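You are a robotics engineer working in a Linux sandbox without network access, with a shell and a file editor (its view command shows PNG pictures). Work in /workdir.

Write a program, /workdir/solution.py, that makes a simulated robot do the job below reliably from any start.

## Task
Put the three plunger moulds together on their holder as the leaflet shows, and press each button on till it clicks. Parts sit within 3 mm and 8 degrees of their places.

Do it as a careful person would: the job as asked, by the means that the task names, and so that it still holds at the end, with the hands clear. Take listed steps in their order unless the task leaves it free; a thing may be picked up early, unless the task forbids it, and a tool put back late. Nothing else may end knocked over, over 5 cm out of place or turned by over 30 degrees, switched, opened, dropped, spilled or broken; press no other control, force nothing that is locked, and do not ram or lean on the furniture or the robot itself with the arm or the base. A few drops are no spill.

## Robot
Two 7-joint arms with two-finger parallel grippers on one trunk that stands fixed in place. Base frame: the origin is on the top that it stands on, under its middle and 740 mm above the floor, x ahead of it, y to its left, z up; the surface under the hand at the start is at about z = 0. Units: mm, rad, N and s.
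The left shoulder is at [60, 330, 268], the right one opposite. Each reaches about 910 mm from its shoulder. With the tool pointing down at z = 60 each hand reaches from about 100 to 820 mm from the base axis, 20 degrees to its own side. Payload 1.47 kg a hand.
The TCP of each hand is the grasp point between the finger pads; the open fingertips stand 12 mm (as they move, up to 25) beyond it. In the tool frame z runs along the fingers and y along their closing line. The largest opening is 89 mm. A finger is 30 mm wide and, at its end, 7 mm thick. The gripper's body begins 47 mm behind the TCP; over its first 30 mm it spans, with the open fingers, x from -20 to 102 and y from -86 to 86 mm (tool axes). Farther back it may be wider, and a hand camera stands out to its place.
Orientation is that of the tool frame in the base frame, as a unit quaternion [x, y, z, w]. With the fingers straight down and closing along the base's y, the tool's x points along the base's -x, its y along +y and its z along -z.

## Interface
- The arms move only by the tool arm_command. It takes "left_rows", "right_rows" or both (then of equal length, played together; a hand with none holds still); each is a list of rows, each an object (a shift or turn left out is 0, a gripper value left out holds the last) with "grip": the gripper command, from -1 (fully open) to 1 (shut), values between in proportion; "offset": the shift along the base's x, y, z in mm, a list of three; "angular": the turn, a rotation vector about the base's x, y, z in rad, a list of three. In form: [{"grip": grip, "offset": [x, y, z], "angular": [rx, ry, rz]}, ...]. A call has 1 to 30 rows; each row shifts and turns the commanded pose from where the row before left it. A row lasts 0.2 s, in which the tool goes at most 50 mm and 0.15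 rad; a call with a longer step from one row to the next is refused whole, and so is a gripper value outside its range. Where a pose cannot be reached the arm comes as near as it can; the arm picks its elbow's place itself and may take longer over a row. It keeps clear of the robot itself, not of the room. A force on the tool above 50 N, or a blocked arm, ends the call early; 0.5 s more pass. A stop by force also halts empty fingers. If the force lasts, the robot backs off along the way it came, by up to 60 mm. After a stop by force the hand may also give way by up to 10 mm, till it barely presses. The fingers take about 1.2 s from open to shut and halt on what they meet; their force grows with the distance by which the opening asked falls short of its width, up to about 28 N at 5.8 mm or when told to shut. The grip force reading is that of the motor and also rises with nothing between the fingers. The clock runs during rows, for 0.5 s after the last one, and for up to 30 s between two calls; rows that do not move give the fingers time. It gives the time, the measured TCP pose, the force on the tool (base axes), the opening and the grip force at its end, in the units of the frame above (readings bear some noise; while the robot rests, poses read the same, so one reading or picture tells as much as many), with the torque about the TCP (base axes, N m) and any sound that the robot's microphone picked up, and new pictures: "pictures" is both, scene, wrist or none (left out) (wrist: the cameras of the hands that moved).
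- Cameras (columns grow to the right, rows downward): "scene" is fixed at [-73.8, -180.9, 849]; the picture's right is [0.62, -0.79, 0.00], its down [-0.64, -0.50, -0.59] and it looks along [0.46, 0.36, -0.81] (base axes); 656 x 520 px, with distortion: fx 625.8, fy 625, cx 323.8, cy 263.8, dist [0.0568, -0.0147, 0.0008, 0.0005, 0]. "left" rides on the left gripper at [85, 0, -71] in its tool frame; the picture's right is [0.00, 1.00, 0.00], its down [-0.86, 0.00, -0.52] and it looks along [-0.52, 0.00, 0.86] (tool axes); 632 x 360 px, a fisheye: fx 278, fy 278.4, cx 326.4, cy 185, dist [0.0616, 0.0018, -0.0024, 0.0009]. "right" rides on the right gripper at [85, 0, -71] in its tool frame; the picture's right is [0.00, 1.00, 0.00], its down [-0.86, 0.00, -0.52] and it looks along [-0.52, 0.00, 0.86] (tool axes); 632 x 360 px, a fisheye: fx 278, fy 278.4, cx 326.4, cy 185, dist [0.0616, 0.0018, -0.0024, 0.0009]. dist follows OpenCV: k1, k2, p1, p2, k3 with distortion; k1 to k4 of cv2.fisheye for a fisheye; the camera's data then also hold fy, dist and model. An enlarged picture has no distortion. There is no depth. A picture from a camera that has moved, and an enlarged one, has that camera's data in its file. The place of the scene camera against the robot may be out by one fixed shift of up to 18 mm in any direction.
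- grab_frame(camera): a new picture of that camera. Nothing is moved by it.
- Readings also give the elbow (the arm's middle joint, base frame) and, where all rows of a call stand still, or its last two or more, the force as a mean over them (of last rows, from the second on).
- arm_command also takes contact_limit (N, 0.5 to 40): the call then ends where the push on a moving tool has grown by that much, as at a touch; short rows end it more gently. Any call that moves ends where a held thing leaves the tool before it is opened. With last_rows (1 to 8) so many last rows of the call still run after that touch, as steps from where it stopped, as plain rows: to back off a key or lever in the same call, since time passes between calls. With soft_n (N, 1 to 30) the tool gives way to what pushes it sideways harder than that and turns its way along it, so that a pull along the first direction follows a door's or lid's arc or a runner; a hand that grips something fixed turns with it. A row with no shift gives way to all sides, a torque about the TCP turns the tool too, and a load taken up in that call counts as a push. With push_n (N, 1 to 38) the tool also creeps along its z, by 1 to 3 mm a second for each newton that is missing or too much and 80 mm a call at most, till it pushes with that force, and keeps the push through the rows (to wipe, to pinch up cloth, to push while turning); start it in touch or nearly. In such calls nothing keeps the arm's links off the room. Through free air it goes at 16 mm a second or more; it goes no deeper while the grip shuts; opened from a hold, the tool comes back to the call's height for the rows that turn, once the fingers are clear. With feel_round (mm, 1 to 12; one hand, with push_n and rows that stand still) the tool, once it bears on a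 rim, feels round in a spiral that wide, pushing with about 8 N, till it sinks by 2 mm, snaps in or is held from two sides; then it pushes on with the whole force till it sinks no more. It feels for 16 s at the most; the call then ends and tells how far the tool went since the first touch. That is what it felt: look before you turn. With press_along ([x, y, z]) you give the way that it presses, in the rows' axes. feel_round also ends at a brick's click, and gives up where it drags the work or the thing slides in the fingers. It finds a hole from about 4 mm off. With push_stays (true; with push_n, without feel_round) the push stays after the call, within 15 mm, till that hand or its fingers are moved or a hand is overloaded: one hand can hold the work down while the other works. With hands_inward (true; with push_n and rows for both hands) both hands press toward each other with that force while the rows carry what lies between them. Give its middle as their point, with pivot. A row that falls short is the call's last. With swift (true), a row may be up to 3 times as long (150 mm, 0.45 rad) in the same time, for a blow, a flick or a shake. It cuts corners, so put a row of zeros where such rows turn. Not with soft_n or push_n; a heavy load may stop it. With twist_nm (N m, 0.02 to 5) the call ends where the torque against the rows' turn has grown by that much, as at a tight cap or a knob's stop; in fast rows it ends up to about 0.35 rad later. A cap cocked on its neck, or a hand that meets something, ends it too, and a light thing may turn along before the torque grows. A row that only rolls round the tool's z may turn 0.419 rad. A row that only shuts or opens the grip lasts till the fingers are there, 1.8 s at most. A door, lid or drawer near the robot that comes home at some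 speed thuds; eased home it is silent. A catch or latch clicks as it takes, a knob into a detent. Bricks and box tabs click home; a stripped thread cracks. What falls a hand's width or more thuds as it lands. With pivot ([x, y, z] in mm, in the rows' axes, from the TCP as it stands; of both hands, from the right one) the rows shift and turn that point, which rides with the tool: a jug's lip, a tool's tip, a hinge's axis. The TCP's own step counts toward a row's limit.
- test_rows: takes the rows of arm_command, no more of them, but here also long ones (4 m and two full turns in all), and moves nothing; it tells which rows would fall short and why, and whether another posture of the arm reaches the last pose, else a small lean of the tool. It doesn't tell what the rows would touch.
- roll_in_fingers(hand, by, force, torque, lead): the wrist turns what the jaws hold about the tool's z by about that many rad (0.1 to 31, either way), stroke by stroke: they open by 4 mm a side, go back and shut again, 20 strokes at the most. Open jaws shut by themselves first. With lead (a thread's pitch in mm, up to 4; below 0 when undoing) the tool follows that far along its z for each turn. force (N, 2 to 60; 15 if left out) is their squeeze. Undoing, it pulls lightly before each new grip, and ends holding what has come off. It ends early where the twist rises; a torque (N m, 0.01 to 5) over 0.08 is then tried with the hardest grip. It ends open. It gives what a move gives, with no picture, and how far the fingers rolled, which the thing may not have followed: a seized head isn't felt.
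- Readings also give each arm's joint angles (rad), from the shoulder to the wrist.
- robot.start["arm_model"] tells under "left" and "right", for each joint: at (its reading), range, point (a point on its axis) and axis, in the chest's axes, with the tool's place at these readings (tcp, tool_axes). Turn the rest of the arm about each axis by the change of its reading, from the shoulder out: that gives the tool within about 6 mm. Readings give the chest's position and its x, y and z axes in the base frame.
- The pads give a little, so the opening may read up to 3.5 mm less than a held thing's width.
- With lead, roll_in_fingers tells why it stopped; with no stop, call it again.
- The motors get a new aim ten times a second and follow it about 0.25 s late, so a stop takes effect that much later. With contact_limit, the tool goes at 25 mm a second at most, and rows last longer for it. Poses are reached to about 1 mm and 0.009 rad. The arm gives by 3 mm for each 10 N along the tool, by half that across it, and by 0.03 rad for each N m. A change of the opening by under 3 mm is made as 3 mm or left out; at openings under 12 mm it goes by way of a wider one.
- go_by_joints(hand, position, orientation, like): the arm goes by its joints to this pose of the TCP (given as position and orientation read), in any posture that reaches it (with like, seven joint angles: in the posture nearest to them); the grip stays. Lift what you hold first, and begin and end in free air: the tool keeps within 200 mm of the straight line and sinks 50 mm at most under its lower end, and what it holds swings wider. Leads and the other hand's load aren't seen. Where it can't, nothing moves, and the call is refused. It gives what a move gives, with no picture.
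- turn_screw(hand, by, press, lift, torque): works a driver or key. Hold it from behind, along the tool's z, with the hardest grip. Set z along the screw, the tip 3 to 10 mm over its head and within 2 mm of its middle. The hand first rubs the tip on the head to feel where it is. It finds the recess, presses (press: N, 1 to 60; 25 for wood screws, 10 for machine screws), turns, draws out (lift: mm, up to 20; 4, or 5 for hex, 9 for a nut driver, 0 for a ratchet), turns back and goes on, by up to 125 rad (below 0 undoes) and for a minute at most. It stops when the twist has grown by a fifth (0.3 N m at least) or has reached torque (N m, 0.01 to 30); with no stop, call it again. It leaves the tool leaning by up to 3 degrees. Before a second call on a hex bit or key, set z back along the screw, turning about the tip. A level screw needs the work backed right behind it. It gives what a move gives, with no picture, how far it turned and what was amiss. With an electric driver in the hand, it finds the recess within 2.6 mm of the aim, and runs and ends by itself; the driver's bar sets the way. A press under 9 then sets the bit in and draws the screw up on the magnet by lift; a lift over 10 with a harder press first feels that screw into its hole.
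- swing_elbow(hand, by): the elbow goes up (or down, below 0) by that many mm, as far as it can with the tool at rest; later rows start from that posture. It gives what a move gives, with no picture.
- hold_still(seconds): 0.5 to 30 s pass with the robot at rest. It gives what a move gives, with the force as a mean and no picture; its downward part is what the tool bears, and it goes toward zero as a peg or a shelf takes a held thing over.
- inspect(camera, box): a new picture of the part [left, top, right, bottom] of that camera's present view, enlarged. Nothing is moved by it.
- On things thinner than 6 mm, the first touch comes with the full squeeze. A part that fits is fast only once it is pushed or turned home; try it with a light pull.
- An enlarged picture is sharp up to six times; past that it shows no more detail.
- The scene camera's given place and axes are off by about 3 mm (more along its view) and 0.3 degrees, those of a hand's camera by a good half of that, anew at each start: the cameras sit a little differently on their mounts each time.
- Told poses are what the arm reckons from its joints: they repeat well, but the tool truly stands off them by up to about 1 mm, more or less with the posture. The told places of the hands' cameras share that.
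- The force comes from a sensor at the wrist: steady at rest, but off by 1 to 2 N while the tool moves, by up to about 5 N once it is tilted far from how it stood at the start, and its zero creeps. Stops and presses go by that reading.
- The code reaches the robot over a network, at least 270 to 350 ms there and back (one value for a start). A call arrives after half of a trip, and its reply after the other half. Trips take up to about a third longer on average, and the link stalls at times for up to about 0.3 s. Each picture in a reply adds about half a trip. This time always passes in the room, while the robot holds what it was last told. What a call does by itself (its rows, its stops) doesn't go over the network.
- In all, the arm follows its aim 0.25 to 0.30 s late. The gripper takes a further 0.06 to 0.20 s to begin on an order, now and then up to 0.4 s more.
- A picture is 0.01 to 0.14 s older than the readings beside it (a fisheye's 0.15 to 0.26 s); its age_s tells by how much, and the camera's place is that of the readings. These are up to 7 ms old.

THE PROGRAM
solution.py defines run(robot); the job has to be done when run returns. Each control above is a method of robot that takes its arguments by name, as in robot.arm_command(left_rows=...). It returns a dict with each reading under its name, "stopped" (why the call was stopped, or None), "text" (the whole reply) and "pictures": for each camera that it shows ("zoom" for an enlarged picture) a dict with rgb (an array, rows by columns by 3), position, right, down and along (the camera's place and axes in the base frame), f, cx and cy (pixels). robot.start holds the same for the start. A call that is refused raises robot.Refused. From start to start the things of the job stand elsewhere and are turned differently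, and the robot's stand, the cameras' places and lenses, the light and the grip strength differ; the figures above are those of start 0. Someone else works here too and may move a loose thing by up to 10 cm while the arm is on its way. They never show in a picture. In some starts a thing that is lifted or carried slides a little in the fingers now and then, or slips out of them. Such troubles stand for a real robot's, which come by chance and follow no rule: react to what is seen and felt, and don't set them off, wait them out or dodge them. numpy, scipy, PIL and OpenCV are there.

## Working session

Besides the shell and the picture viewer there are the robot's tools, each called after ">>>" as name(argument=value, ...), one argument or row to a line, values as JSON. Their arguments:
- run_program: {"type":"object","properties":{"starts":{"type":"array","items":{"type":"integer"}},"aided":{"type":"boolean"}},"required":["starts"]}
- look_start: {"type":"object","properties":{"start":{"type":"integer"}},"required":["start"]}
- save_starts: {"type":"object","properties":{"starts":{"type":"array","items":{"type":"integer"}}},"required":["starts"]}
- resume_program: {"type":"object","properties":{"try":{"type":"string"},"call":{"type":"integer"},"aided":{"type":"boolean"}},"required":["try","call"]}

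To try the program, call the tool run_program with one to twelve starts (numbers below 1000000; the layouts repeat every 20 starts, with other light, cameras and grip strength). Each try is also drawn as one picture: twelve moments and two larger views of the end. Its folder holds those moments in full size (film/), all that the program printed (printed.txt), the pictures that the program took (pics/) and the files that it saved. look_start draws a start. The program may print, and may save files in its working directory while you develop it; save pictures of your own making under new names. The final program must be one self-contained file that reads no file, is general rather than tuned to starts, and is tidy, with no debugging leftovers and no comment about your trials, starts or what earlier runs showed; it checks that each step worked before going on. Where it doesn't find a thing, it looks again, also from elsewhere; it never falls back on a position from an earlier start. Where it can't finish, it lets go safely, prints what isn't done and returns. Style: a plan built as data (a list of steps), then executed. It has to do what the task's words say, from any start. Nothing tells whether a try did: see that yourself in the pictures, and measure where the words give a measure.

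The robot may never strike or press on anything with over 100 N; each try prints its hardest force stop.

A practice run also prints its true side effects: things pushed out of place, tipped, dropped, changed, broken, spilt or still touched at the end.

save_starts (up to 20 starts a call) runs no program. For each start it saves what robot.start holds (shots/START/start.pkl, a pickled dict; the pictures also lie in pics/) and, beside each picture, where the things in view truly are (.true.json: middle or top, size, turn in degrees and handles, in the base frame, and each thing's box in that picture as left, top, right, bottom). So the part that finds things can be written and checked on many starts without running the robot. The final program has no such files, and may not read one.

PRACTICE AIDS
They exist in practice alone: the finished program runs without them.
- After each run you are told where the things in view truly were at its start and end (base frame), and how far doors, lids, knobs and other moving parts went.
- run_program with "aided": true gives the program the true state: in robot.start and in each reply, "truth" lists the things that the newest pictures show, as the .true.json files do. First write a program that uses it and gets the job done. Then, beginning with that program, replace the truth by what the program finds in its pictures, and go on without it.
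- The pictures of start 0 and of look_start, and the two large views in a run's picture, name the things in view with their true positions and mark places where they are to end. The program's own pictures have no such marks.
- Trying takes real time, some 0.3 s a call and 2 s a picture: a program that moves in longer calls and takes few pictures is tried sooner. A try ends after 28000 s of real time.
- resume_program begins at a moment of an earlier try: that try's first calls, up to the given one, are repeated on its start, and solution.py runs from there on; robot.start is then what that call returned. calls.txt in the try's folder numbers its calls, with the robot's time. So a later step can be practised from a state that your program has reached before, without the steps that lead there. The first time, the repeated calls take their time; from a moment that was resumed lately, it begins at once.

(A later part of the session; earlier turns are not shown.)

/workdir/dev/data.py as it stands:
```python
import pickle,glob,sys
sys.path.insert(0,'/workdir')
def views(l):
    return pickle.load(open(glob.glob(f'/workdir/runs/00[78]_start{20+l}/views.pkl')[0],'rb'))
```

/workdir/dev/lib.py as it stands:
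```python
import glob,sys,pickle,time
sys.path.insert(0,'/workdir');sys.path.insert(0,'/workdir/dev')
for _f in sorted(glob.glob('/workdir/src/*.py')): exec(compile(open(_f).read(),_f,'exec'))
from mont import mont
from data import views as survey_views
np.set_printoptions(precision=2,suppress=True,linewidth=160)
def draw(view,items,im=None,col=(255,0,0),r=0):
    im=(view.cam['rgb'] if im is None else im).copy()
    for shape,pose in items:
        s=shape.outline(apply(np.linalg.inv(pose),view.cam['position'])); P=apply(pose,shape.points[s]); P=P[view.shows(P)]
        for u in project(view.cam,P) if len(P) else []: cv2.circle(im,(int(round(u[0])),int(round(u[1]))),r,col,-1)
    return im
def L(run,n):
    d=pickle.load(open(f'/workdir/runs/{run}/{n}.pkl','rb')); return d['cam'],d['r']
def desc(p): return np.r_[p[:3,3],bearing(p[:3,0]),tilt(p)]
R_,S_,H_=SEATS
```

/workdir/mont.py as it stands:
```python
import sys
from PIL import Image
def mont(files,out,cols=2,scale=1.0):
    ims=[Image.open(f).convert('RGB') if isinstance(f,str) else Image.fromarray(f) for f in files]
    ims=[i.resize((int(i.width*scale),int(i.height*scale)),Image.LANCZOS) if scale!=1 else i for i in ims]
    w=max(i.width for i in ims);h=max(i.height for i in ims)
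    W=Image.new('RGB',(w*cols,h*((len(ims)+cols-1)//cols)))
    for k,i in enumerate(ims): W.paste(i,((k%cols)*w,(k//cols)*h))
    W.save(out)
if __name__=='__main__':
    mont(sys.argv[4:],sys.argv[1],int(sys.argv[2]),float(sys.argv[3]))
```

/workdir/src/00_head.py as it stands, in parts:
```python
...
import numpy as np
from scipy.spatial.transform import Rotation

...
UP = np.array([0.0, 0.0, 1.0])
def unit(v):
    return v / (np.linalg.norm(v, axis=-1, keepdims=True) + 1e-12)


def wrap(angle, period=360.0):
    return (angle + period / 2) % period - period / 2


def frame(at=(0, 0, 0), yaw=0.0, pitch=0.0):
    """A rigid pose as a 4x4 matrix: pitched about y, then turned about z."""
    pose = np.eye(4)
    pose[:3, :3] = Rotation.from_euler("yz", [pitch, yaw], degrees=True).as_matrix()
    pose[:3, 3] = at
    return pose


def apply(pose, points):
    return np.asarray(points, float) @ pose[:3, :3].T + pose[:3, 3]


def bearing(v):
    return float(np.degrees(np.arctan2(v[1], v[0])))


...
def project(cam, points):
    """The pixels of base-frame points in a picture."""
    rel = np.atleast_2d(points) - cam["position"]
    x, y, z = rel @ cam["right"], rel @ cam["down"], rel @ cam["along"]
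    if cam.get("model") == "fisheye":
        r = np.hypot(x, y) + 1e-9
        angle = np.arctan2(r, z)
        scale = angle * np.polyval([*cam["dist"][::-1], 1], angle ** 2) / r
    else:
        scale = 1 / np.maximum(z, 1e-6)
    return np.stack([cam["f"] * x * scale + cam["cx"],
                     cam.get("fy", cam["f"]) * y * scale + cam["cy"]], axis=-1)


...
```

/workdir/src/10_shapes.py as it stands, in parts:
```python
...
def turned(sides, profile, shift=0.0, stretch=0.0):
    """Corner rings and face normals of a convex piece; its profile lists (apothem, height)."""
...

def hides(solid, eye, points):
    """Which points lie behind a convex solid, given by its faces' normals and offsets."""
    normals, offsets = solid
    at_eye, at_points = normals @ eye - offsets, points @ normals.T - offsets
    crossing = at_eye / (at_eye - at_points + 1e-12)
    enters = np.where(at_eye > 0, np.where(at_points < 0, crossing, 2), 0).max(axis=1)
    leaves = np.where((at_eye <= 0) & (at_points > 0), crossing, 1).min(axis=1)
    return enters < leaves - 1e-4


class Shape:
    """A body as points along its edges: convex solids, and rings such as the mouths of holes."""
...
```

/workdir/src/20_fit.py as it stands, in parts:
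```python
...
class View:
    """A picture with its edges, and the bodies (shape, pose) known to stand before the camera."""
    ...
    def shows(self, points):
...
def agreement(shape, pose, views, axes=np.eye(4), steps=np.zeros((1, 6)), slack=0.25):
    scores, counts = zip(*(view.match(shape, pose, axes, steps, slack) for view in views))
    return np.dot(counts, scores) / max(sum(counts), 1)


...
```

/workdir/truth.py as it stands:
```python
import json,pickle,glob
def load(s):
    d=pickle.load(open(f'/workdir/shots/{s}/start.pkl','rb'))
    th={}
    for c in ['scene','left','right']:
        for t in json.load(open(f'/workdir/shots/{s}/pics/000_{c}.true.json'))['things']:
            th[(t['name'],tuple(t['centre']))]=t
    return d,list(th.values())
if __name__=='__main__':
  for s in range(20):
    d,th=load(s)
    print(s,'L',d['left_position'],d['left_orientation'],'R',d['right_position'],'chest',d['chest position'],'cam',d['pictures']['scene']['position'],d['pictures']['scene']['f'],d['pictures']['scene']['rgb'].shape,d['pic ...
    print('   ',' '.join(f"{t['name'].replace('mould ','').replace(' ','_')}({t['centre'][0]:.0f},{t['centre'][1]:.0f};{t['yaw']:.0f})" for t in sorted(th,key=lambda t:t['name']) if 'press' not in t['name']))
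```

View /workdir/pics/a.png

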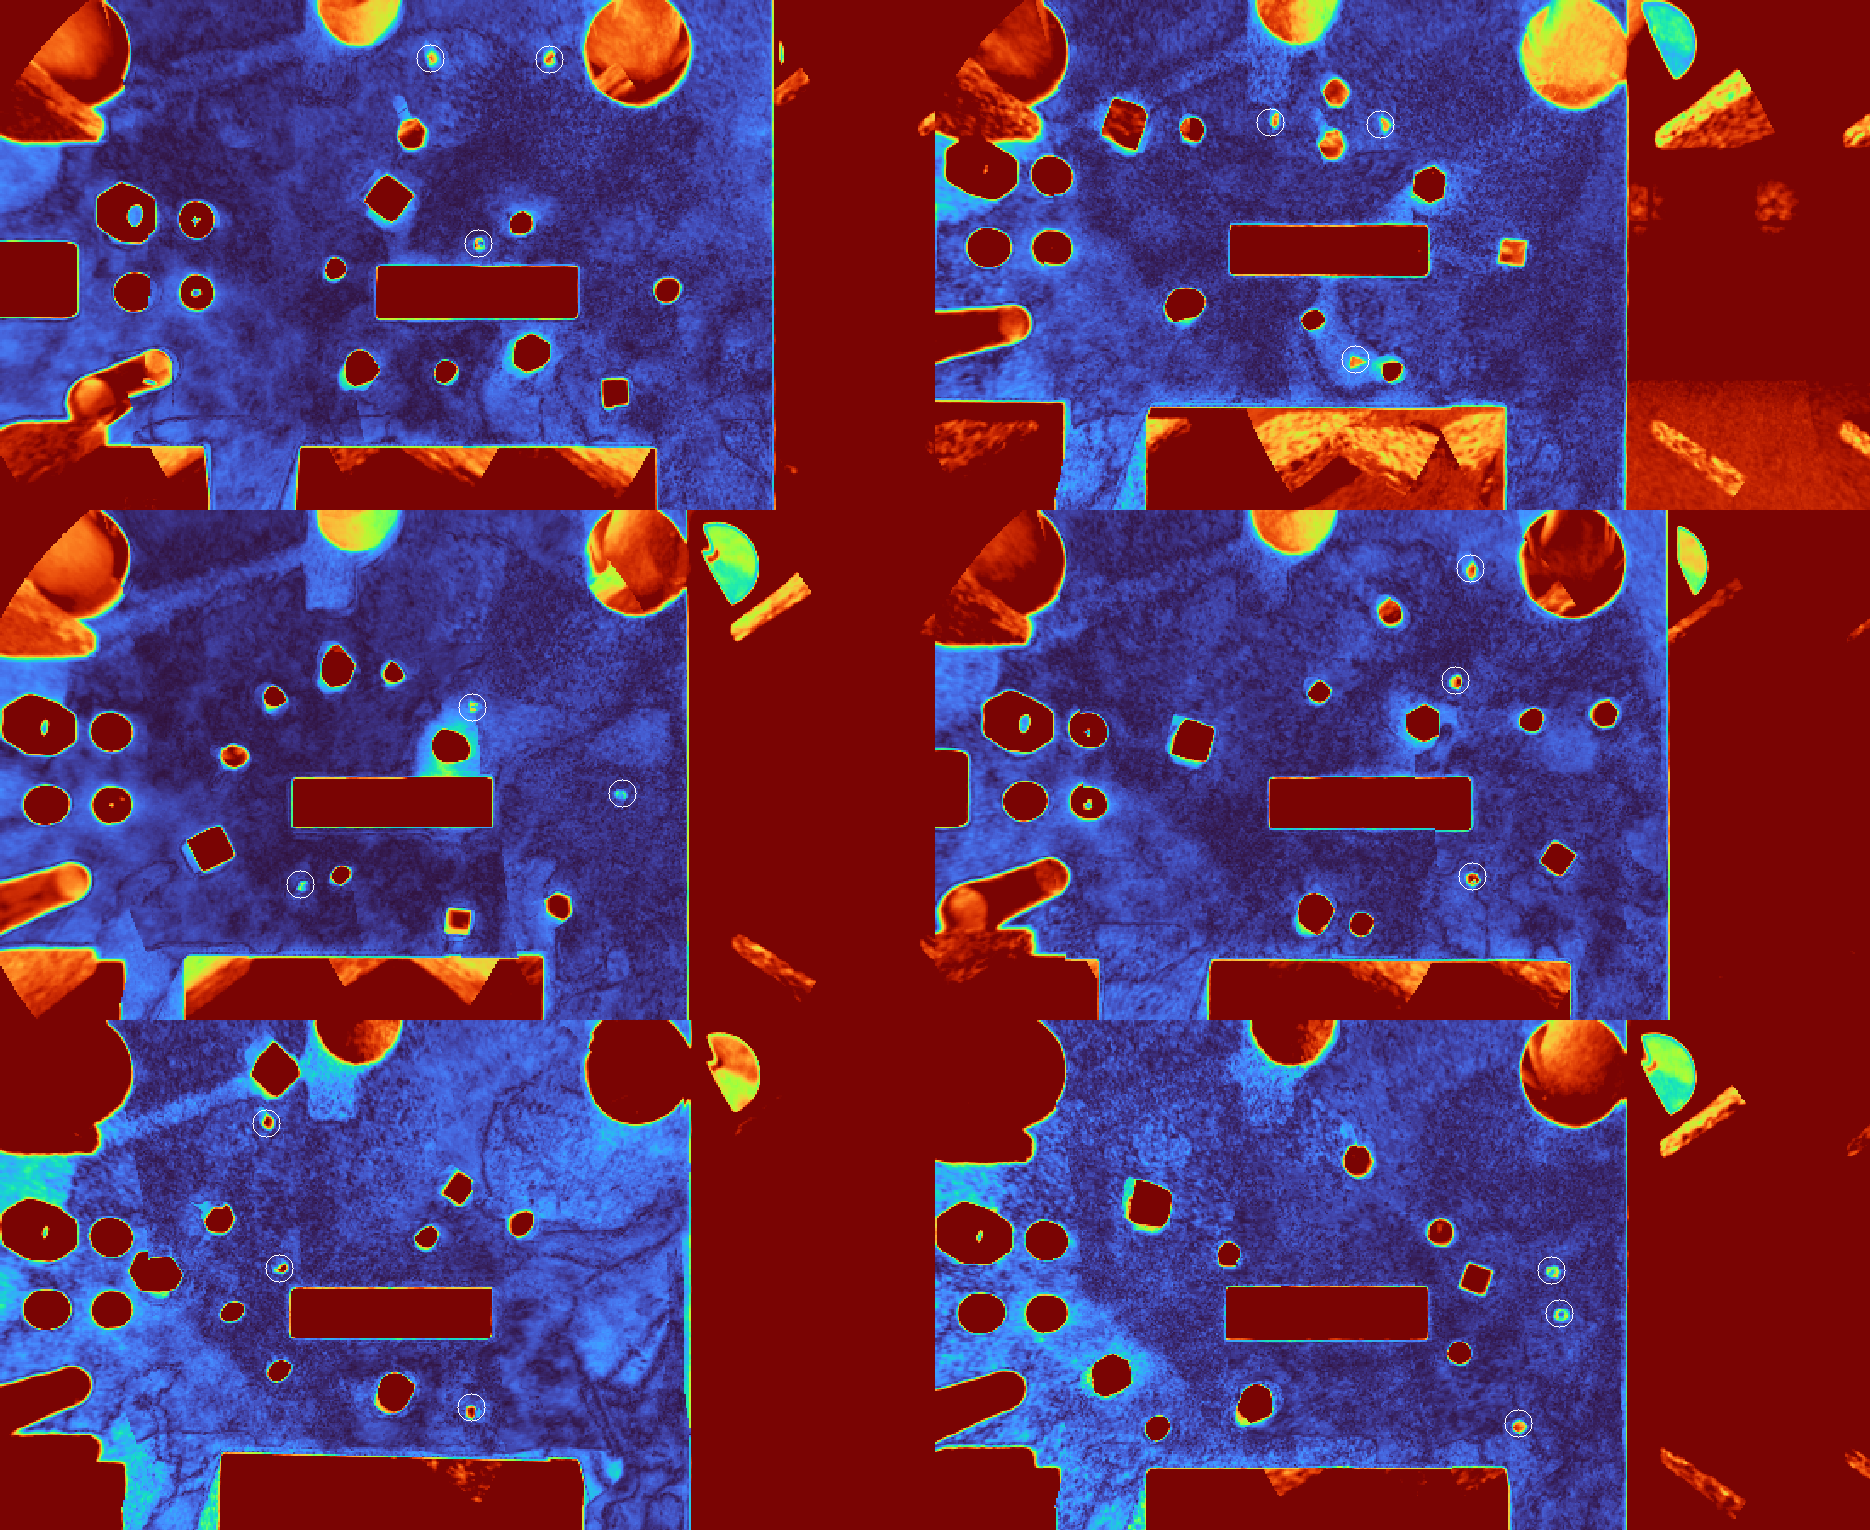

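```bash
cd /workdir/dev && cat > t2.py <<'E'
from lib import *
import truth
from scipy import ndimage
X,Y=np.meshgrid(np.arange(0,600,2.),np.arange(-420,680,2.),indexing='ij')
def evidence(cam):
    log=cv2.GaussianBlur(np.log(cam['rgb'].astype(np.float32)+12),(0,0),.7)
    ch=np.dstack([log[...,2]-log[...,0],2*log[...,1]-(log[...,0]+log[...,2])])
    blue=(ch[...,0]>.12)&(log.mean(2)>4.2)
    tab=np.median(ch[blue],0)
    e=np.linalg.norm(ch-tab,axis=2)/.28
    g=cv2.cvtColor(cam['rgb'],cv2.COLOR_RGB2GRAY)
    c=np.abs(np.log((g+12.)/(cv2.medianBlur(g,21)+12.))).astype(np.float32)
    c=cv2.GaussianBlur(c,(0,0),1.2)
    return e,c
ims=[]
for l in range(20):
    best=np.full(X.shape,9.);b2=best.copy()
    for cam in survey_views(l):
        e,c=evidence(cam)
        P=np.c_[X.ravel(),Y.ravel(),np.full(X.size,8)]
        uv=project(cam,P).reshape(*X.shape,2).astype(np.float32)
        m=cv2.remap(e+3*c,uv,None,cv2.INTER_LINEAR,borderValue=9)
        m2=cv2.remap(e,uv,None,cv2.INTER_LINEAR,borderValue=9)
        d=np.linalg.norm(P-cam['position'],axis=1).reshape(X.shape)
        m[d>520]=9;m2[d>520]=9
        best=np.minimum(best,m);b2=np.minimum(b2,m2)
    big=ndimage.binary_opening(b2>.65,np.ones((7,7)))
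    far=ndimage.distance_transform_edt(~big)>6
    s=ndimage.gaussian_filter(np.minimum(best,1.5),1.3)
    pk=(s==ndimage.maximum_filter(s,11))&far
    sp=[t['centre'][:2] for t in truth.load(l)[1] if 'spring' in t['name']]
    o=sorted([(-s[i,j],X[i,j],Y[i,j]) for i,j in zip(*np.where(pk))])[:7]
    print(l,' '.join('%.2f%s'%(-v,'*' if min(np.hypot(x-a,y-b) for a,b in sp)<6 else '(%d,%d)'%(x,y)) for v,x,y in o))
E
python t2.py
```

```text
0 1.33* 1.23* 1.17* 0.77(0,42) 0.46(492,290) 0.44(76,-74) 0.39(262,-420)
1 1.30* 1.22* 1.11* 0.76(510,300) 0.54(82,-76) 0.39(264,-420) 0.33(248,-386)
2 1.33* 1.30* 1.25* 0.80(8,46) 0.62(58,452) 0.58(84,-68) 0.50(356,-420)
3 1.37* 1.33* 1.18* 0.79(0,38) 0.62(82,-68) 0.50(350,-420) 0.40(308,-420)
4 1.33(246,-420) 1.23* 1.16* 1.13* 1.08(306,-420) 0.72(0,50) 0.65(24,44)
5 1.23* 1.21* 1.14* 0.73(0,46) 0.66(80,-66) 0.58(352,-420) 0.52(308,-420)
6 1.34* 1.33* 1.22* 0.80(0,46) 0.47(82,-72) 0.36(200,-412) 0.34(118,-56)
7 1.21* 1.16* 1.15* 0.75(0,50) 0.48(82,-68) 0.38(336,-420) 0.36(312,-420)
8 1.49(0,678) 1.45* 1.42* 1.34* 0.89(372,-336) 0.85(0,44) 0.74(16,368)
9 1.50(0,450) 1.30* 1.19* 1.03* 0.75(0,46) 0.60(88,-72) 0.43(450,-296)
10 1.46* 1.35* 1.34(58,424) 1.19* 0.78(4,46) 0.68(82,-70) 0.39(520,-212)
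11 1.20* 1.09* 1.03* 0.66(0,44) 0.65(60,452) 0.62(78,-68) 0.55(116,-58)
12 1.31* 1.30* 0.89* 0.76(2,44) 0.58(80,-68) 0.47(352,-420) 0.38(318,-420)
13 1.23* 1.18* 0.88(138,252) 0.72(0,44) 0.70(22,38) 0.62(78,-70) 0.41(300,-420)
14 1.34* 1.10* 1.09* 0.77(6,44) 0.65(26,38) 0.52(76,-72) 0.39(118,-14)
15 1.30* 1.29* 1.25* 0.85(4,46) 0.56(116,-10) 0.52(300,-420) 0.39(520,-214)
16 1.28* 1.28* 1.10* 0.85(80,-66) 0.85(12,44) 0.52(300,-420) 0.50(34,-66)
17 1.38* 1.32* 1.21* 0.75(0,44) 0.60(80,-68) 0.38(118,-58) 0.37(310,-420)
18 1.39* 1.33* 1.02* 0.76(0,44) 0.37(78,-72) 0.27(598,-208) 0.24(192,-410)
19 1.39* 1.33* 1.21* 0.79(8,46) 0.55(84,-72) 0.32(38,-70) 0.30(122,-58)
```

```bash
cd /workdir && sed -i 's/^from scipy.spatial.transform import Rotation/from scipy import ndimage\nfrom scipy.spatial.transform import Rotation/' src/00_head.py && cat > src/30_scene.py <<'E'
# ---------------------------------------------------------------- mapping the table

CELL = 2.0
CORNER = np.array([-80.0, -560.0])
GRID = CORNER + CELL * np.moveaxis(np.indices((400, 670)), 0, -1)
HUES = {"orange": (14, 43), "yellow": (43, 80), "green": (80, 165), "pink": (290, 354)}


def cells(points):
    index = np.rint((np.asarray(points)[..., :2] - CORNER) / CELL).astype(int)
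    return tuple(np.moveaxis(np.clip(index, 0, np.array(GRID.shape[:2]) - 1), -1, 0))


def lifted(flat, height):
    return np.c_[flat.reshape(-1, 2), np.full(flat.size // 2, height)]


def disc(radius):
    return cv2.getStructuringElement(cv2.MORPH_ELLIPSE, (2 * round(radius / CELL) + 1,) * 2)


class Overview(View):
    """A wide picture that knows where it shows the bare blue table."""

    def __init__(self, cam, screens=()):
        super().__init__(cam, screens)
        red, green, blue = np.moveaxis(cv2.GaussianBlur(self.log, (0, 0), 0.7), -1, 0)
        tint = np.dstack([blue - red, 2 * green - red - blue])
        bluish = (green > 4.2) & (tint[..., 0] > 0.5 * np.percentile(tint[..., 0], 90))
        self.odd = np.linalg.norm(tint - np.median(tint[bluish], axis=0), axis=2) / 0.28
        grey = cv2.cvtColor(cam["rgb"], cv2.COLOR_RGB2GRAY)
        speckle = np.abs(np.log((grey + 12.0) / (cv2.medianBlur(grey, 21) + 12.0)))
        self.busy = cv2.dilate(self.odd + 3 * cv2.GaussianBlur(speckle, (0, 0), 1.2), np.ones((2, 2)))

    def read(self, layer, points):
        """A layer's values at points; infinite where they are out of sight."""
        column, row = np.rint(project(self.cam, points)).astype(int).T
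        seen = ((column >= 0) & (column < layer.shape[1]) & (row >= 0) & (row < layer.shape[0])
                & (np.linalg.norm(points - self.cam["position"], axis=1) < 530))
        return np.where(seen, layer[row * seen, column * seen], np.inf)


def carve(views, layer, flat, height):
    """How unlike the table a place looks in the view that shows it barest."""
    points = lifted(flat, height)
    return np.min([view.read(getattr(view, layer), points) for view in views], axis=0).reshape(flat.shape[:-1])


def colour_of(views, points):
    """The colour that most pixels on these points have."""
    pixels = np.vstack([view.cam["rgb"][tuple(np.rint(project(view.cam, points[view.shows(points)])).astype(int).T[::-1])]
                        for view in views])
    if not len(pixels):
        return None
    hue, fullness, _ = cv2.cvtColor(pixels[None].astype(np.float32) / 255, cv2.COLOR_RGB2HSV)[0].T
    votes = {name: np.mean((hue > low) & (hue < high) & (fullness > (0.2 if name == "pink" else 0.3)))
             for name, (low, high) in HUES.items()}
    votes["white"] = 0.6 * np.mean(fullness < 0.25)
    return max(votes, key=votes.get) if max(votes.values()) > 0.2 else None


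def nearest(views, at, count):
    """The views that show a place from closest by."""
    around = np.asarray(at) + [[15, 0, 0], [-15, 0, 0], [0, 15, 0], [0, -15, 0]]
    showing = [view for view in views if view.shows(around).all()]
    return sorted(showing, key=lambda view: np.linalg.norm(view.cam["position"] - at))[:count]


@dataclass(eq=False)
class Thing:
    kind: Kind
    pose: np.ndarray
    score: float = 0.0

    @property
    def points(self):
        return apply(self.pose, self.kind.shape.points)

    @property
    def middle(self):
        return apply(self.pose, UP * self.kind.shape.height / 2)


def recognise(kinds, at, views, doubt):
    """The kind and pose that best explain what stands at a place."""
    found = []
    for kind in kinds:
        for yaw in np.arange(0, kind.period or 1, 30):
            spread = [doubt, doubt, 1.0, 0, 0, 12.0 * bool(kind.period)]
            found.append(Thing(kind, *fit(kind.shape, frame([*at[:2], 0], yaw), views, spread)))
    return max(found, key=lambda thing: thing.score)


def peaks(values, floor, apart):
    """Places of a map's local maxima, highest first."""
    top = (values > floor) & (values == cv2.dilate(values, disc(apart)))
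    chosen = []
    for place in GRID[top][np.argsort(-values[top])]:
        if all(np.linalg.norm(place - other) > apart for other in chosen):
            chosen.append(place)
    return chosen


class Chart:
    """What a set of wide pictures tells of the table: what stands on it, and how high."""

    def __init__(self, views):
        self.views = views
        self.covered = ndimage.binary_fill_holes(carve(views, "odd", GRID, 5.0) > 0.65, np.ones((3, 3)))
        self.covered &= carve(views, "odd", GRID, 5.0) > 0.0
        self.depth = ndimage.distance_transform_edt(self.covered) * CELL

    def holder(self):
        """The holder's pose, from the one wooden patch of its size."""
        patches, count = ndimage.label(self.depth > 18)
        found = []
        for index in range(1, count + 1):
            middle, sides, angle = cv2.minAreaRect(GRID[patches == index].astype(np.float32))
            if 170 < max(sides) < 260 and min(sides) < 70:
                views = nearest(self.views, [*middle, 10], 4)
                yaw = angle + 90 * (sides[1] > sides[0])
                found += [fit(HOLDER, frame([*middle, 0], yaw + turn), views, [3, 5, 1, 0, 0, 2]) for turn in (0, 180)]
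        pose, score = max(found, key=lambda one: one[1], default=(None, 0))
        return pose

    def things(self):
        """Everything that may be a part, as the kind that it is most like."""
        found = []
        for place in peaks(ndimage.gaussian_filter(self.depth, 1.0), 7.0, 16):
            size, views = self.depth[cells(place)], nearest(self.views, [*place, 10], 3)
            if size < 29 and views:
                spot = GRID[np.linalg.norm(GRID - place, axis=2) < 0.8 * size]
                colour = colour_of(views, lifted(spot, 10.0))
                kinds = [kind for kind in KINDS if kind.colour == colour]
                found += [recognise(kinds, place, views, 4.0)] if kinds else []
        busy = ndimage.gaussian_filter(np.minimum(carve(self.views, "busy", GRID, 8.0), 1.6), 1.3)
        apart = ndimage.distance_transform_edt(self.depth < 10) * CELL > 20
        return found + [Thing(SPRING, frame([*place, 0]), busy[cells(place)] - 0.7)
                        for place in peaks(busy, 0.8, 12) if apart[cells(place)]]
E
cat > dev/t3.py <<'E'
from lib import *
import truth
NAME={'round mould cup':'round cup','square mould cup':'square cup','hexagon mould cup':'hexagon cup','mould spring':'spring','mould button':'button'}
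for l in map(int,sys.argv[1:]) if sys.argv[1:] else range(20):
    t0=time.time()
    ch=Chart([Overview(c) for c in survey_views(l)])
    h=ch.holder(); th=ch.things(); T=[t for t in truth.load(l)[1] if 'mould' in t['name'] or 'stamp' in t['name']]
    ok=[];bad=[];miss=[t['name'] for t in T]
    for x in th:
        t=min(T,key=lambda t:np.linalg.norm(t['centre'][:2]-x.pose[:2,3])); d=np.linalg.norm(t['centre'][:2]-x.pose[:2,3])
        if d<10 and NAME.get(t['name'],t['name'])==x.kind.name:
            dy=wrap(bearing(x.pose[:3,0])-t['yaw'],x.kind.period) if x.kind.period else 0
            ok.append((x.kind.name[0]+x.kind.name.split()[-1][:2],x.score,d,abs(dy)))
            if t['name'] in miss: miss.remove(t['name'])
        else: bad.append('%s(%d,%d)%.2f%s'%(x.kind.name,*x.pose[:2,3],x.score,'!!!' if d<10 else ''))
    print(l,'%.0fs'%(time.time()-t0),desc(h)[:4],'d %.1f yaw %.0f'%(max(o[2] for o in ok),max(o[3] for o in ok)),' '.join('%s%.2f'%o[:2] for o in sorted(ok)),'MISS' if miss else '',miss or '','\n     ',' '.join(bad))
E
cd dev && python t3.py
```

```text
Still running in the background as job /tmp/bash_jobs.1000/3ccc07253255 (pid 2272).
```

```bash
cat /tmp/bash_jobs.1000/3ccc07253255/stdout /tmp/bash_jobs.1000/3ccc07253255/stderr; kill -- -$(cat /tmp/bash_jobs.1000/3ccc07253255/pid); cd /workdir/dev && timeout 200 python -m cProfile -s cumtime t3.py 0 | head -30
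```

```text
0 179s [342.58 138.12  -0.77  90.02] d 4.5 yaw 2 bbu0.54 bbu0.62 bbu0.63 hcu0.43 rcu0.51 rst0.36 scu0.50 ssp0.55 ssp0.67 ssp0.79 sst0.36 MISS ['hexagon stamp'] 
      round stamp(-77,304)0.07 square stamp(-76,-122)0.12 square stamp(-77,-201)0.14 square stamp(-76,-201)0.14 square stamp(-77,100)0.09 square stamp(-76,-245)0.10 square stamp(-73,-113)0.13 square stamp(-78,74)0.12 square stamp(-78,231)0.13 hexagon stamp(12,-38)0.07 square stamp(-75,386)0.11 square stamp(-75,163)0.09 square stamp(-79,407)0.11 square stamp(-76,183)0.12 round stamp(424,-240)0.12 round cup(341,-260)0.19 hexagon cup(257,-187)0.19 square stamp(-73,42)0.09 round stamp(155,63)0.31!!!
         394738537 function calls (394721903 primitive calls) in 179.460 seconds

   Ordered by: cumulative time

   ncalls  tottime  percall  cumtime  percall filename:lineno(function)
    414/1    0.003    0.000  179.461  179.461 {built-in method builtins.exec}
        1    0.000    0.000  179.461  179.461 t3.py:1(<module>)
        1    0.014    0.014  177.549  177.549 30_scene.py:126(things)
        2    0.050    0.025  152.413   76.207 30_scene.py:94(peaks)
    64720    4.164    0.000  152.335    0.002 {built-in method builtins.all}
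 43488604   38.841    0.000  148.182    0.000 30_scene.py:99(<genexpr>)
 43450677   60.035    0.000  106.479    0.000 _linalg.py:2623(norm)
      128    0.197    0.002   25.825    0.202 20_fit.py:63(fit)
     1408    0.019    0.000   25.492    0.018 20_fit.py:58(agreement)
     5654    0.009    0.000   25.472    0.005 20_fit.py:59(<genexpr>)
     4246    1.569    0.000   25.463    0.006 20_fit.py:33(match)
       27    0.002    0.000   24.912    0.923 30_scene.py:84(recognise)
 43432049   21.903    0.000   21.903    0.000 {method 'dot' of 'numpy.ndarray' objects}
    75007   15.449    0.000   15.449    0.000 {method 'reduce' of 'numpy.ufunc' objects}
    18301    0.011    0.000   14.532    0.001 {method 'sum' of 'numpy.ndarray' objects}
    18301    0.006    0.000   14.522    0.001 _methods.py:49(_sum)
 43494308    6.404    0.000    9.570    0.000 _linalg.py:187(isComplexType)
 43436310    8.142    0.000    8.142    0.000 {method 'ravel' of 'numpy.ndarray' objects}
 87008377    6.416    0.000    6.416    0.000 {built-in method builtins.issubclass}
 43569457    3.543    0.000    3.543    0.000 {built-in method numpy.asarray}
 43450677    3.097    0.000    3.097    0.000 _linalg.py:2619(_norm_dispatcher)
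     4246    0.300    0.000    2.819    0.001 10_shapes.py:55(outline)
     4246    2.219    0.001    2.219    0.001 {remap}
```

```bash
cd /workdir/dev && cat > t4.py <<'E'
from lib import *
for l in map(int,sys.argv[1:]) if sys.argv[1:] else range(20):
    ch=Chart([Overview(c) for c in survey_views(l)])
    h=ch.holder(); print(l,desc(h)[:4])
    for i,v in enumerate(ch.views):
        share=v.shows(apply(h,HOLDER.points)).mean(); d=np.linalg.norm(v.cam['position']-h[:3,3])
        if share>.5 and d<450:
            p,s=fit(HOLDER,h,[v],[3,3,2,0,0,.7],rounds=12); p2,s2=fit(HOLDER,h@frame(yaw=180),[v],[3,3,2,0,0,.7],rounds=12)
            print('   ',i,'%.2f %d'%(share,d),desc(p)[:4]-desc(h)[:4],'%.2f %.2f'%(s,s2))
E
timeout 300 python t4.py 0 1 4 8 13
```

```text
0 [342.58 138.12  -0.77  90.02]
    2 1.00 366 [-1.71  0.59  0.85 -0.12] 0.53 0.50
    5 1.00 348 [ 0.65  0.24 -0.38 -0.07] 0.56 0.52
    6 0.63 301 [-0.01  3.63 -0.03 -0.15] 0.59 0.59
1 [343.4  141.51  -1.98  90.08]
    2 1.00 365 [ 0.42  0.82  0.35 -0.04] 0.54 0.52
    5 1.00 350 [-0.39  0.22 -1.15  0.17] 0.55 0.52
    6 0.58 303 [ 0.48 -3.66 -1.36  0.08] 0.57 0.57
4 [294.91  40.75  -0.22  89.53]
    2 1.00 428 [-3.31 -1.1  -1.48  0.07] 0.51 0.50
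    4 1.00 396 [ 1.53 -0.12  0.9   0.11] 0.57 0.55
    5 0.93 310 [-0.6  -0.84  0.01 -0.05] 0.57 0.54
    6 1.00 315 [-4.09  3.42  0.3   0.04] 0.55 0.53
8 [343.45 341.35  -1.11  89.98]
    1 1.00 345 [-1.02 -2.7   0.01 -0.05] 0.55 0.52
    2 0.64 302 [ 0.5   0.71 -0.01 -0.09] 0.55 0.55
    3 1.00 375 [0.32 0.07 0.09 0.01] 0.55 0.51
13 [343.4   37.73  -0.64  90.14]
    2 1.00 430 [-1.15 -0.64 -0.91 -0.12] 0.52 0.49
    4 1.00 394 [ 0.55  0.05  0.09 -0.05] 0.54 0.50
    5 0.92 311 [ 0.46 -0.19 -0.28 -0.22] 0.56 0.51
    6 1.00 317 [-2.41  3.06  1.36 -0.32] 0.55 0.52
```

```bash
cd /workdir/dev && cat > t5.py <<'E'
from lib import *
ims=[]
for l,i in ((0,0),(1,0),(2,4),(3,0)):
    c=survey_views(l)[i]
    im=(255*(c['rgb'][215:360,90:250]/255.)**.6).astype(np.uint8)
    ims.append(cv2.resize(im,None,fx=4,fy=4,interpolation=cv2.INTER_CUBIC))
    print({k:v for k,v in c.items() if k!='rgb'})
mont(ims,'/workdir/pics/a.png',2,1)
E
python t5.py
```

```text
{'position': array([330.4, 395.6, 300.4]), 'right': array([-1.,  0.,  0.]), 'down': array([0.  , 0.86, 0.52]), 'along': array([-0.  ,  0.52, -0.86]), 'f': 278.0, 'cx': 326.4, 'cy': 185.0, 'fy': 278.4, 'dist': array([ 0.06,  0.  , -0.  ,  0.  ]), 'model': 'fisheye', 'age_s': 0.217}
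{'position': array([328.4, 395.6, 301.6]), 'right': array([-1., -0., -0.]), 'down': array([-0.  ,  0.86,  0.52]), 'along': array([-0.  ,  0.52, -0.86]), 'f': 278.0, 'cx': 326.4, 'cy': 185.0, 'fy': 278.4, 'dist': array([ 0.06,  0.  , -0.  ,  0.  ]), 'model': 'fisheye', 'age_s': 0.169}
{'position': array([ 331.2, -216.2,  299.9]), 'right': array([-1., -0.,  0.]), 'down': array([0.  , 0.85, 0.52]), 'along': array([-0.01,  0.52, -0.85]), 'f': 278.0, 'cx': 326.4, 'cy': 185.0, 'fy': 278.4, 'dist': array([ 0.06,  0.  , -0.  ,  0.  ]), 'model': 'fisheye', 'age_s': 0.206}
{'position': array([329.1, 394.5, 300.1]), 'right': array([-1., -0., -0.]), 'down': array([-0.  ,  0.85,  0.52]), 'along': array([ 0.  ,  0.52, -0.85]), 'f': 278.0, 'cx': 326.4, 'cy': 185.0, 'fy': 278.4, 'dist': array([ 0.06,  0.  , -0.  ,  0.  ]), 'model': 'fisheye', 'age_s': 0.223}
```

View /workdir/pics/a.png

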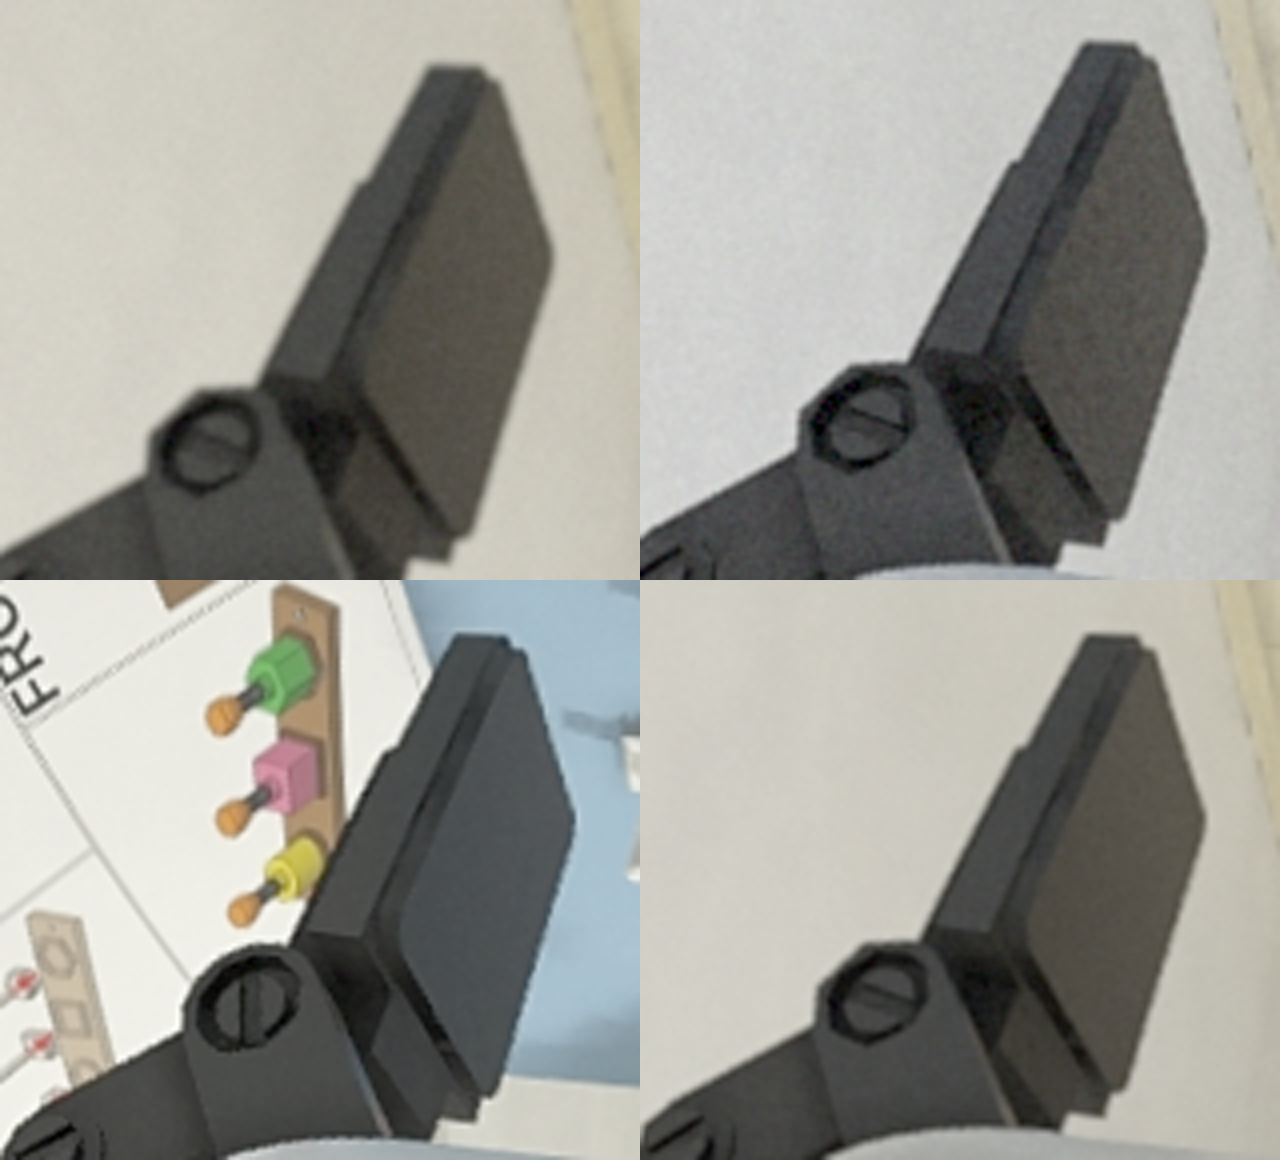

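```bash
cd /workdir && python - <<'E'
s=open('src/10_shapes.py').read()
s=s.replace('''def hides(solid''','''def box(xs, ys, zs):
    rings, faces = turned(4, [(1, z) for z in sorted(zs)])
    return [ring * [np.ptp(xs) / 2, np.ptp(ys) / 2, 1] + [np.mean(xs), np.mean(ys), 0] for ring in rings], faces


def hides(solid''')
open('src/10_shapes.py','w').write(s)
E
cd dev && cat > t6.py <<'E'
from lib import *
def tool_of(cam):
    c,s=np.cos(np.radians(31.2)),np.sin(np.radians(31.2))
    y=cam['right']; z=c*cam['along']-s*cam['down']; z=unit(z); x=np.cross(y,z)
    T=np.eye(4);T[:3,:3]=np.c_[x,y,z];T[:3,3]=cam['position']-T[:3,:3]@LENS;return T
import truth
d=truth.load(0)[0]
for h in ('left','right'):
    c=d['pictures'][h];R=Rotation.from_quat(d[h+'_orientation']).as_matrix();print(R.T@(np.array(c['position'])-d[h+'_position']),np.degrees(np.arccos((R.T@c['along'])[2])))
LENS=R.T@(np.array(c['position'])-d[h+'_position'])
def mk(p): return Shape([box((-p[0],p[0]),(s*p[1],s*p[2]),(p[4],p[3])) for s in (1,-1)],spacing=1)
V=[View(survey_views(l)[i]) for l in range(20) for i in (0,4)]
T=[tool_of(v.cam) for v in V]
p=np.array([14.5,44.4,51.4,12,-25]);P=list(T)
from scipy.optimize import minimize
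for it in range(4):
    sh=mk(p)
    F=[fit(sh,t,[v],[2,2,2,0,0,0],t) for v,t in zip(V,T)]
    S=np.array([(np.linalg.inv(t)@f[0])[:3,3] for f,t in zip(F,T)]);print(p,S.mean(0),S.std(0),np.mean([f[1] for f in F]),min(f[1] for f in F),flush=True)
    P=[t@frame(s-S.mean(0)) for t,s in zip(T,S)]
    def g(p):
        sh=mk(p);return -np.mean([agreement(sh,q,[v],slack=.4)[0] for q,v in zip(P[:20],V)])
    p=minimize(g,p,method='Nelder-Mead',options=dict(initial_simplex=p+np.vstack([np.zeros(5),np.eye(5)*.6]),maxfev=80)).x
mont([cv2.resize(draw(v,[(sh,f[0])])[215:360,90:560],None,fx=2,fy=2,interpolation=cv2.INTER_NEAREST) for v,f in list(zip(V,F))[:4]],'/workdir/pics/a.png',2,1)
E
timeout 500 python t6.py
```

```text
[ 85.1  -0.4 -70.7] 31.173916462768744
[ 85.46   0.1  -70.77] 31.13674007786248
[ 14.5  44.4  51.4  12.  -25. ] [ 1.26  0.01 -1.66] [1.22 1.19 1.94] 0.455517208100769 0.29919962776387604
[ 14.62  44.97  53.29  11.38 -26.18] [ 0.12  0.05 -0.04] [1.24 1.21 2.04] 0.5027160346828318 0.47116247624061475
[ 14.61  45.02  53.44  11.47 -26.2 ] [0.02 0.05 0.01] [1.23 1.21 2.04] 0.5033335456505672 0.47272933606580636
[ 14.62  45.02  53.44  11.48 -26.2 ] [0.01 0.05 0.  ] [1.23 1.21 2.04] 0.5033281147727828 0.47313743635607797
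```

View /workdir/pics/a.png

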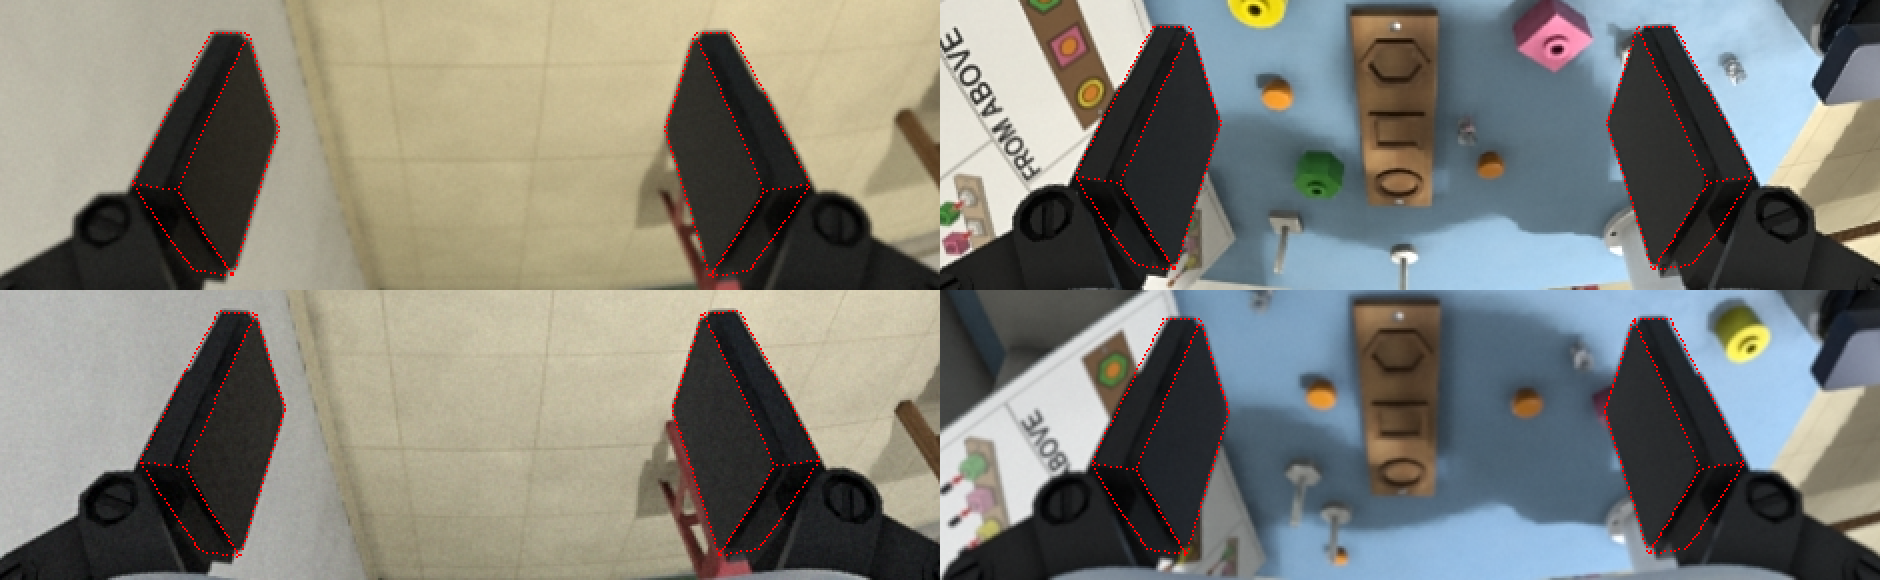

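```bash
cd /workdir/dev && cat >> lib.py <<'E'
LENS=np.array([85.3,0,-70.8])
def tool_of(cam):
    c,s=np.cos(np.radians(31.16)),np.sin(np.radians(31.16))
    y=cam['right']; z=unit(c*cam['along']-s*cam['down']); x=np.cross(y,z)
    T=np.eye(4);T[:3,:3]=np.c_[x,y,z];T[:3,3]=cam['position']-T[:3,:3]@LENS;return T
E
cat > t7.py <<'E'
from lib import *
FING=Shape([box((-14.6,14.6),(s*45,s*53.4),(-26.2,11.5)) for s in (1,-1)],spacing=1)
res=[];out={}
for l in range(20):
    C=survey_views(l)
    for cams in (C[:4],C[4:]):
        S=[]
        for c in cams:
            t=tool_of(c);f=fit(FING,t,[View(c)],[2,2,3,0,0,0],t);S.append((np.linalg.inv(t)@f[0])[:3,3])
        s=np.median(S,0)
        for c in cams: c['tool']=tool_of(c); c['position']=c['position']-c['tool'][:3,:3]@s
    out[l]=C
    ch=Chart([Overview(c) for c in C]);h=ch.holder();D=[]
    for i,v in enumerate(ch.views):
        share=v.shows(apply(h,HOLDER.points)).mean(); d=np.linalg.norm(v.cam['position']-h[:3,3])
        if share>.5 and d<450:
            p,s=fit(HOLDER,h,[v],[3,3,2,0,0,.7],rounds=12);D.append((v.cam['tool'][:3,:3],p[:3,3]))
    m=np.mean([d[1] for d in D],0);m[2]=0
    print(l,np.std(S,0),desc(h)[:4],[R.T@(p-m) for R,p in D],flush=True);res+=[R.T@(p-m) for R,p in D]
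print(np.mean(res,0),np.std(res,0))
pickle.dump(out,open('/workdir/pics/cal_views.pkl','wb'))
E
timeout 550 python t7.py | sed 's/array//g'
```

```text
0 [0.07 0.03 0.01] [342.56 139.09  -1.01  90.02] [([-0.59, -1.04,  0.74]), ([ 0.7 , -0.89,  1.4 ]), ([1.29, 0.16, 1.01])]
1 [0.05 0.01 0.02] [343.22 140.26  -0.96  90.27] [([ 0.78, -0.52,  1.09]), ([ 0.25, -0.62,  1.06]), ([-0.52, -0.1 ,  1.45])]
2 [0.01 0.03 0.01] [342.94  40.16  -1.19  90.04] [([-0.91, -0.22,  2.79]), ([-0.14, -0.16,  1.2 ]), ([ 0.49, -0.4 ,  0.55]), ([ 1.26, -0.34,  0.75])]
3 [0.04 0.02 0.02] [343.05  39.93  -0.56  90.01] [([-1.24, -0.76,  2.05]), ([-0.1 , -0.58,  0.61]), ([-0.13, -0.67,  1.35]), ([ 1.01, -0.49, -0.03])]
4 [0.03 0.02 0.03] [293.09  40.41   0.69  89.85] [([-1.82, -1.29, -0.12]), ([ 0.06, -2.45, -0.62]), ([ 0.44, -0.31,  0.12]), ([ 2.31, -1.49,  0.28])]
5 [0.1  0.02 0.02] [343.08  40.73  -0.64  89.81] [([-1.03, -1.41,  2.79]), ([-0.37, -1.09,  0.23]), ([ 0.21, -0.24,  0.66]), ([0.87, 0.08, 0.  ])]
6 [0.05 0.01 0.02] [342.67  89.01  -0.54  89.9 ] [([-1.01,  0.98, -0.62]), ([0.12, 0.26, 0.99]), ([0.12, 0.51, 1.39]), ([ 1.25, -0.22,  0.51])]
7 [0.01 0.02 0.01] [343.41  39.55  -1.6   90.04] [([-0.34, -0.52,  2.09]), ([ 0.65, -1.82,  1.8 ]), ([-0.48, -0.29,  0.47]), ([ 0.52, -1.57,  1.28])]
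8 [0.09 0.03 0.05] [343.06 340.14  -0.83  89.97] [([ 0.27, -1.05,  0.95]), ([ 0.42, -0.45,  1.07]), ([-0.16, -0.6 ,  0.96])]
9 [0.06 0.02 0.03] [293.52  89.62  -0.88  90.06] [([-0.01, -1.65,  1.16]), ([-0.09, -0.83,  1.34]), ([ 0.87, -0.88,  0.91]), ([ 0.78, -0.06,  0.41])]
10 [0.02 0.02 0.01] [344.08  39.83  -0.48  90.15] [([-0.45, -0.59,  0.88]), ([-0.33, -0.18,  0.96]), ([ 0.32, -1.  , -0.23]), ([ 0.45, -0.59,  0.27])]
11 [0.05 0.01 0.02] [342.13  40.11  -0.16  90.14] [([-1.29,  0.11,  0.39]), ([-0.38, -0.2 ,  0.45]), ([-0.03,  0.05,  0.63]), ([ 0.88, -0.27,  0.48])]
12 [0.04 0.01 0.03] [342.81  39.3   -1.    90.1 ] [([-0.31,  0.23,  0.66]), ([ 0.05, -0.21,  2.33]), ([ 0.62, -0.43,  1.46]), ([ 1.  , -0.86,  0.47])]
13 [0.02 0.02 0.03] [342.44  38.55  -0.86  89.96] [([-0.6 , -0.18,  1.03]), ([ 0.05, -0.21,  1.23]), ([ 0.61, -0.11,  0.93]), ([ 1.26, -0.14,  0.1 ])]
14 [0.06 0.02 0.04] [343.07  89.53  -1.09  90.05] [([-0.92,  0.51,  1.33]), ([-0.4 ,  0.12,  3.01]), ([1.32, 0.02, 1.14]), ([ 1.85, -0.38,  0.44])]
15 [0.01 0.01 0.02] [342.94  40.41  -1.03  90.03] [([ 0.6 , -1.21,  1.95]), ([ 0.05, -1.03,  0.65]), ([ 0.74, -0.61,  0.97]), ([ 0.19, -0.42,  0.66])]
16 [0.03 0.02 0.04] [343.55  40.27  -0.78  90.03] [([-0.25, -1.69,  1.32]), ([ 0.03, -0.82,  0.82]), ([ 0.01, -0.99,  1.22]), ([ 0.29, -0.12,  0.33])]
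17 [0.05 0.01 0.01] [343.16  40.38  -1.02  89.99] [([ 0.18, -0.61,  1.67]), ([-0.09, -0.57,  0.9 ]), ([ 1.01, -0.43,  0.67]), ([ 0.74, -0.38,  0.89])]
18 [0.06 0.01 0.02] [342.46  88.98  -1.01  90.07] [([-0.96, -0.66,  1.26]), ([ 0.07, -0.1 ,  2.39]), ([ 1.07, -0.45,  0.49]), ([2.11, 0.13, 1.19])]
19 [0.05 0.01 0.02] [343.19  89.85  -0.92  89.97] [([ 0.14, -1.39,  1.26]), ([-1.02, -1.05,  1.51]), ([ 1.16, -0.78,  0.55]), ([ 0.  , -0.44,  0.55])]
[ 0.2  -0.53  0.95] [0.78 0.58 0.71]
```

```bash
cd /workdir && python - <<'E'
s=open('src/00_head.py').read()
s=s.replace('''    return np.stack([cam["f"] * x * scale + cam["cx"],
                     cam.get("fy", cam["f"]) * y * scale + cam["cy"]], axis=-1)''','''    return np.stack([cam["f"] * x * scale + cam["cx"],
                     cam.get("fy", cam["f"]) * y * scale + cam["cy"]], axis=-1) - 0.5''')
open('src/00_head.py','w').write(s)
E
cd dev && sed -i 's/^LENS=R.T.*//; s/p=np.array(\[14.5,44.4,51.4,12,-25\])/p=np.array([14.6,45,53.4,11.5,-26.2])/; s/range(4):/range(3):/' t6.py && timeout 250 python t6.py | tail -2;  timeout 300 python t7.py | tail -1
```

```text
[ 14.58  44.86  53.23  11.   -26.53] [0.01 0.16 0.02] [1.23 1.21 2.04] 0.5033138377743327 0.47242833146085167
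[ 14.59  44.86  53.24  10.99 -26.54] [0.01 0.16 0.03] [1.23 1.21 2.03] 0.5033780693989834 0.4711204906741658
[-0.07 -0.12  0.58] [0.76 0.56 0.62]
```

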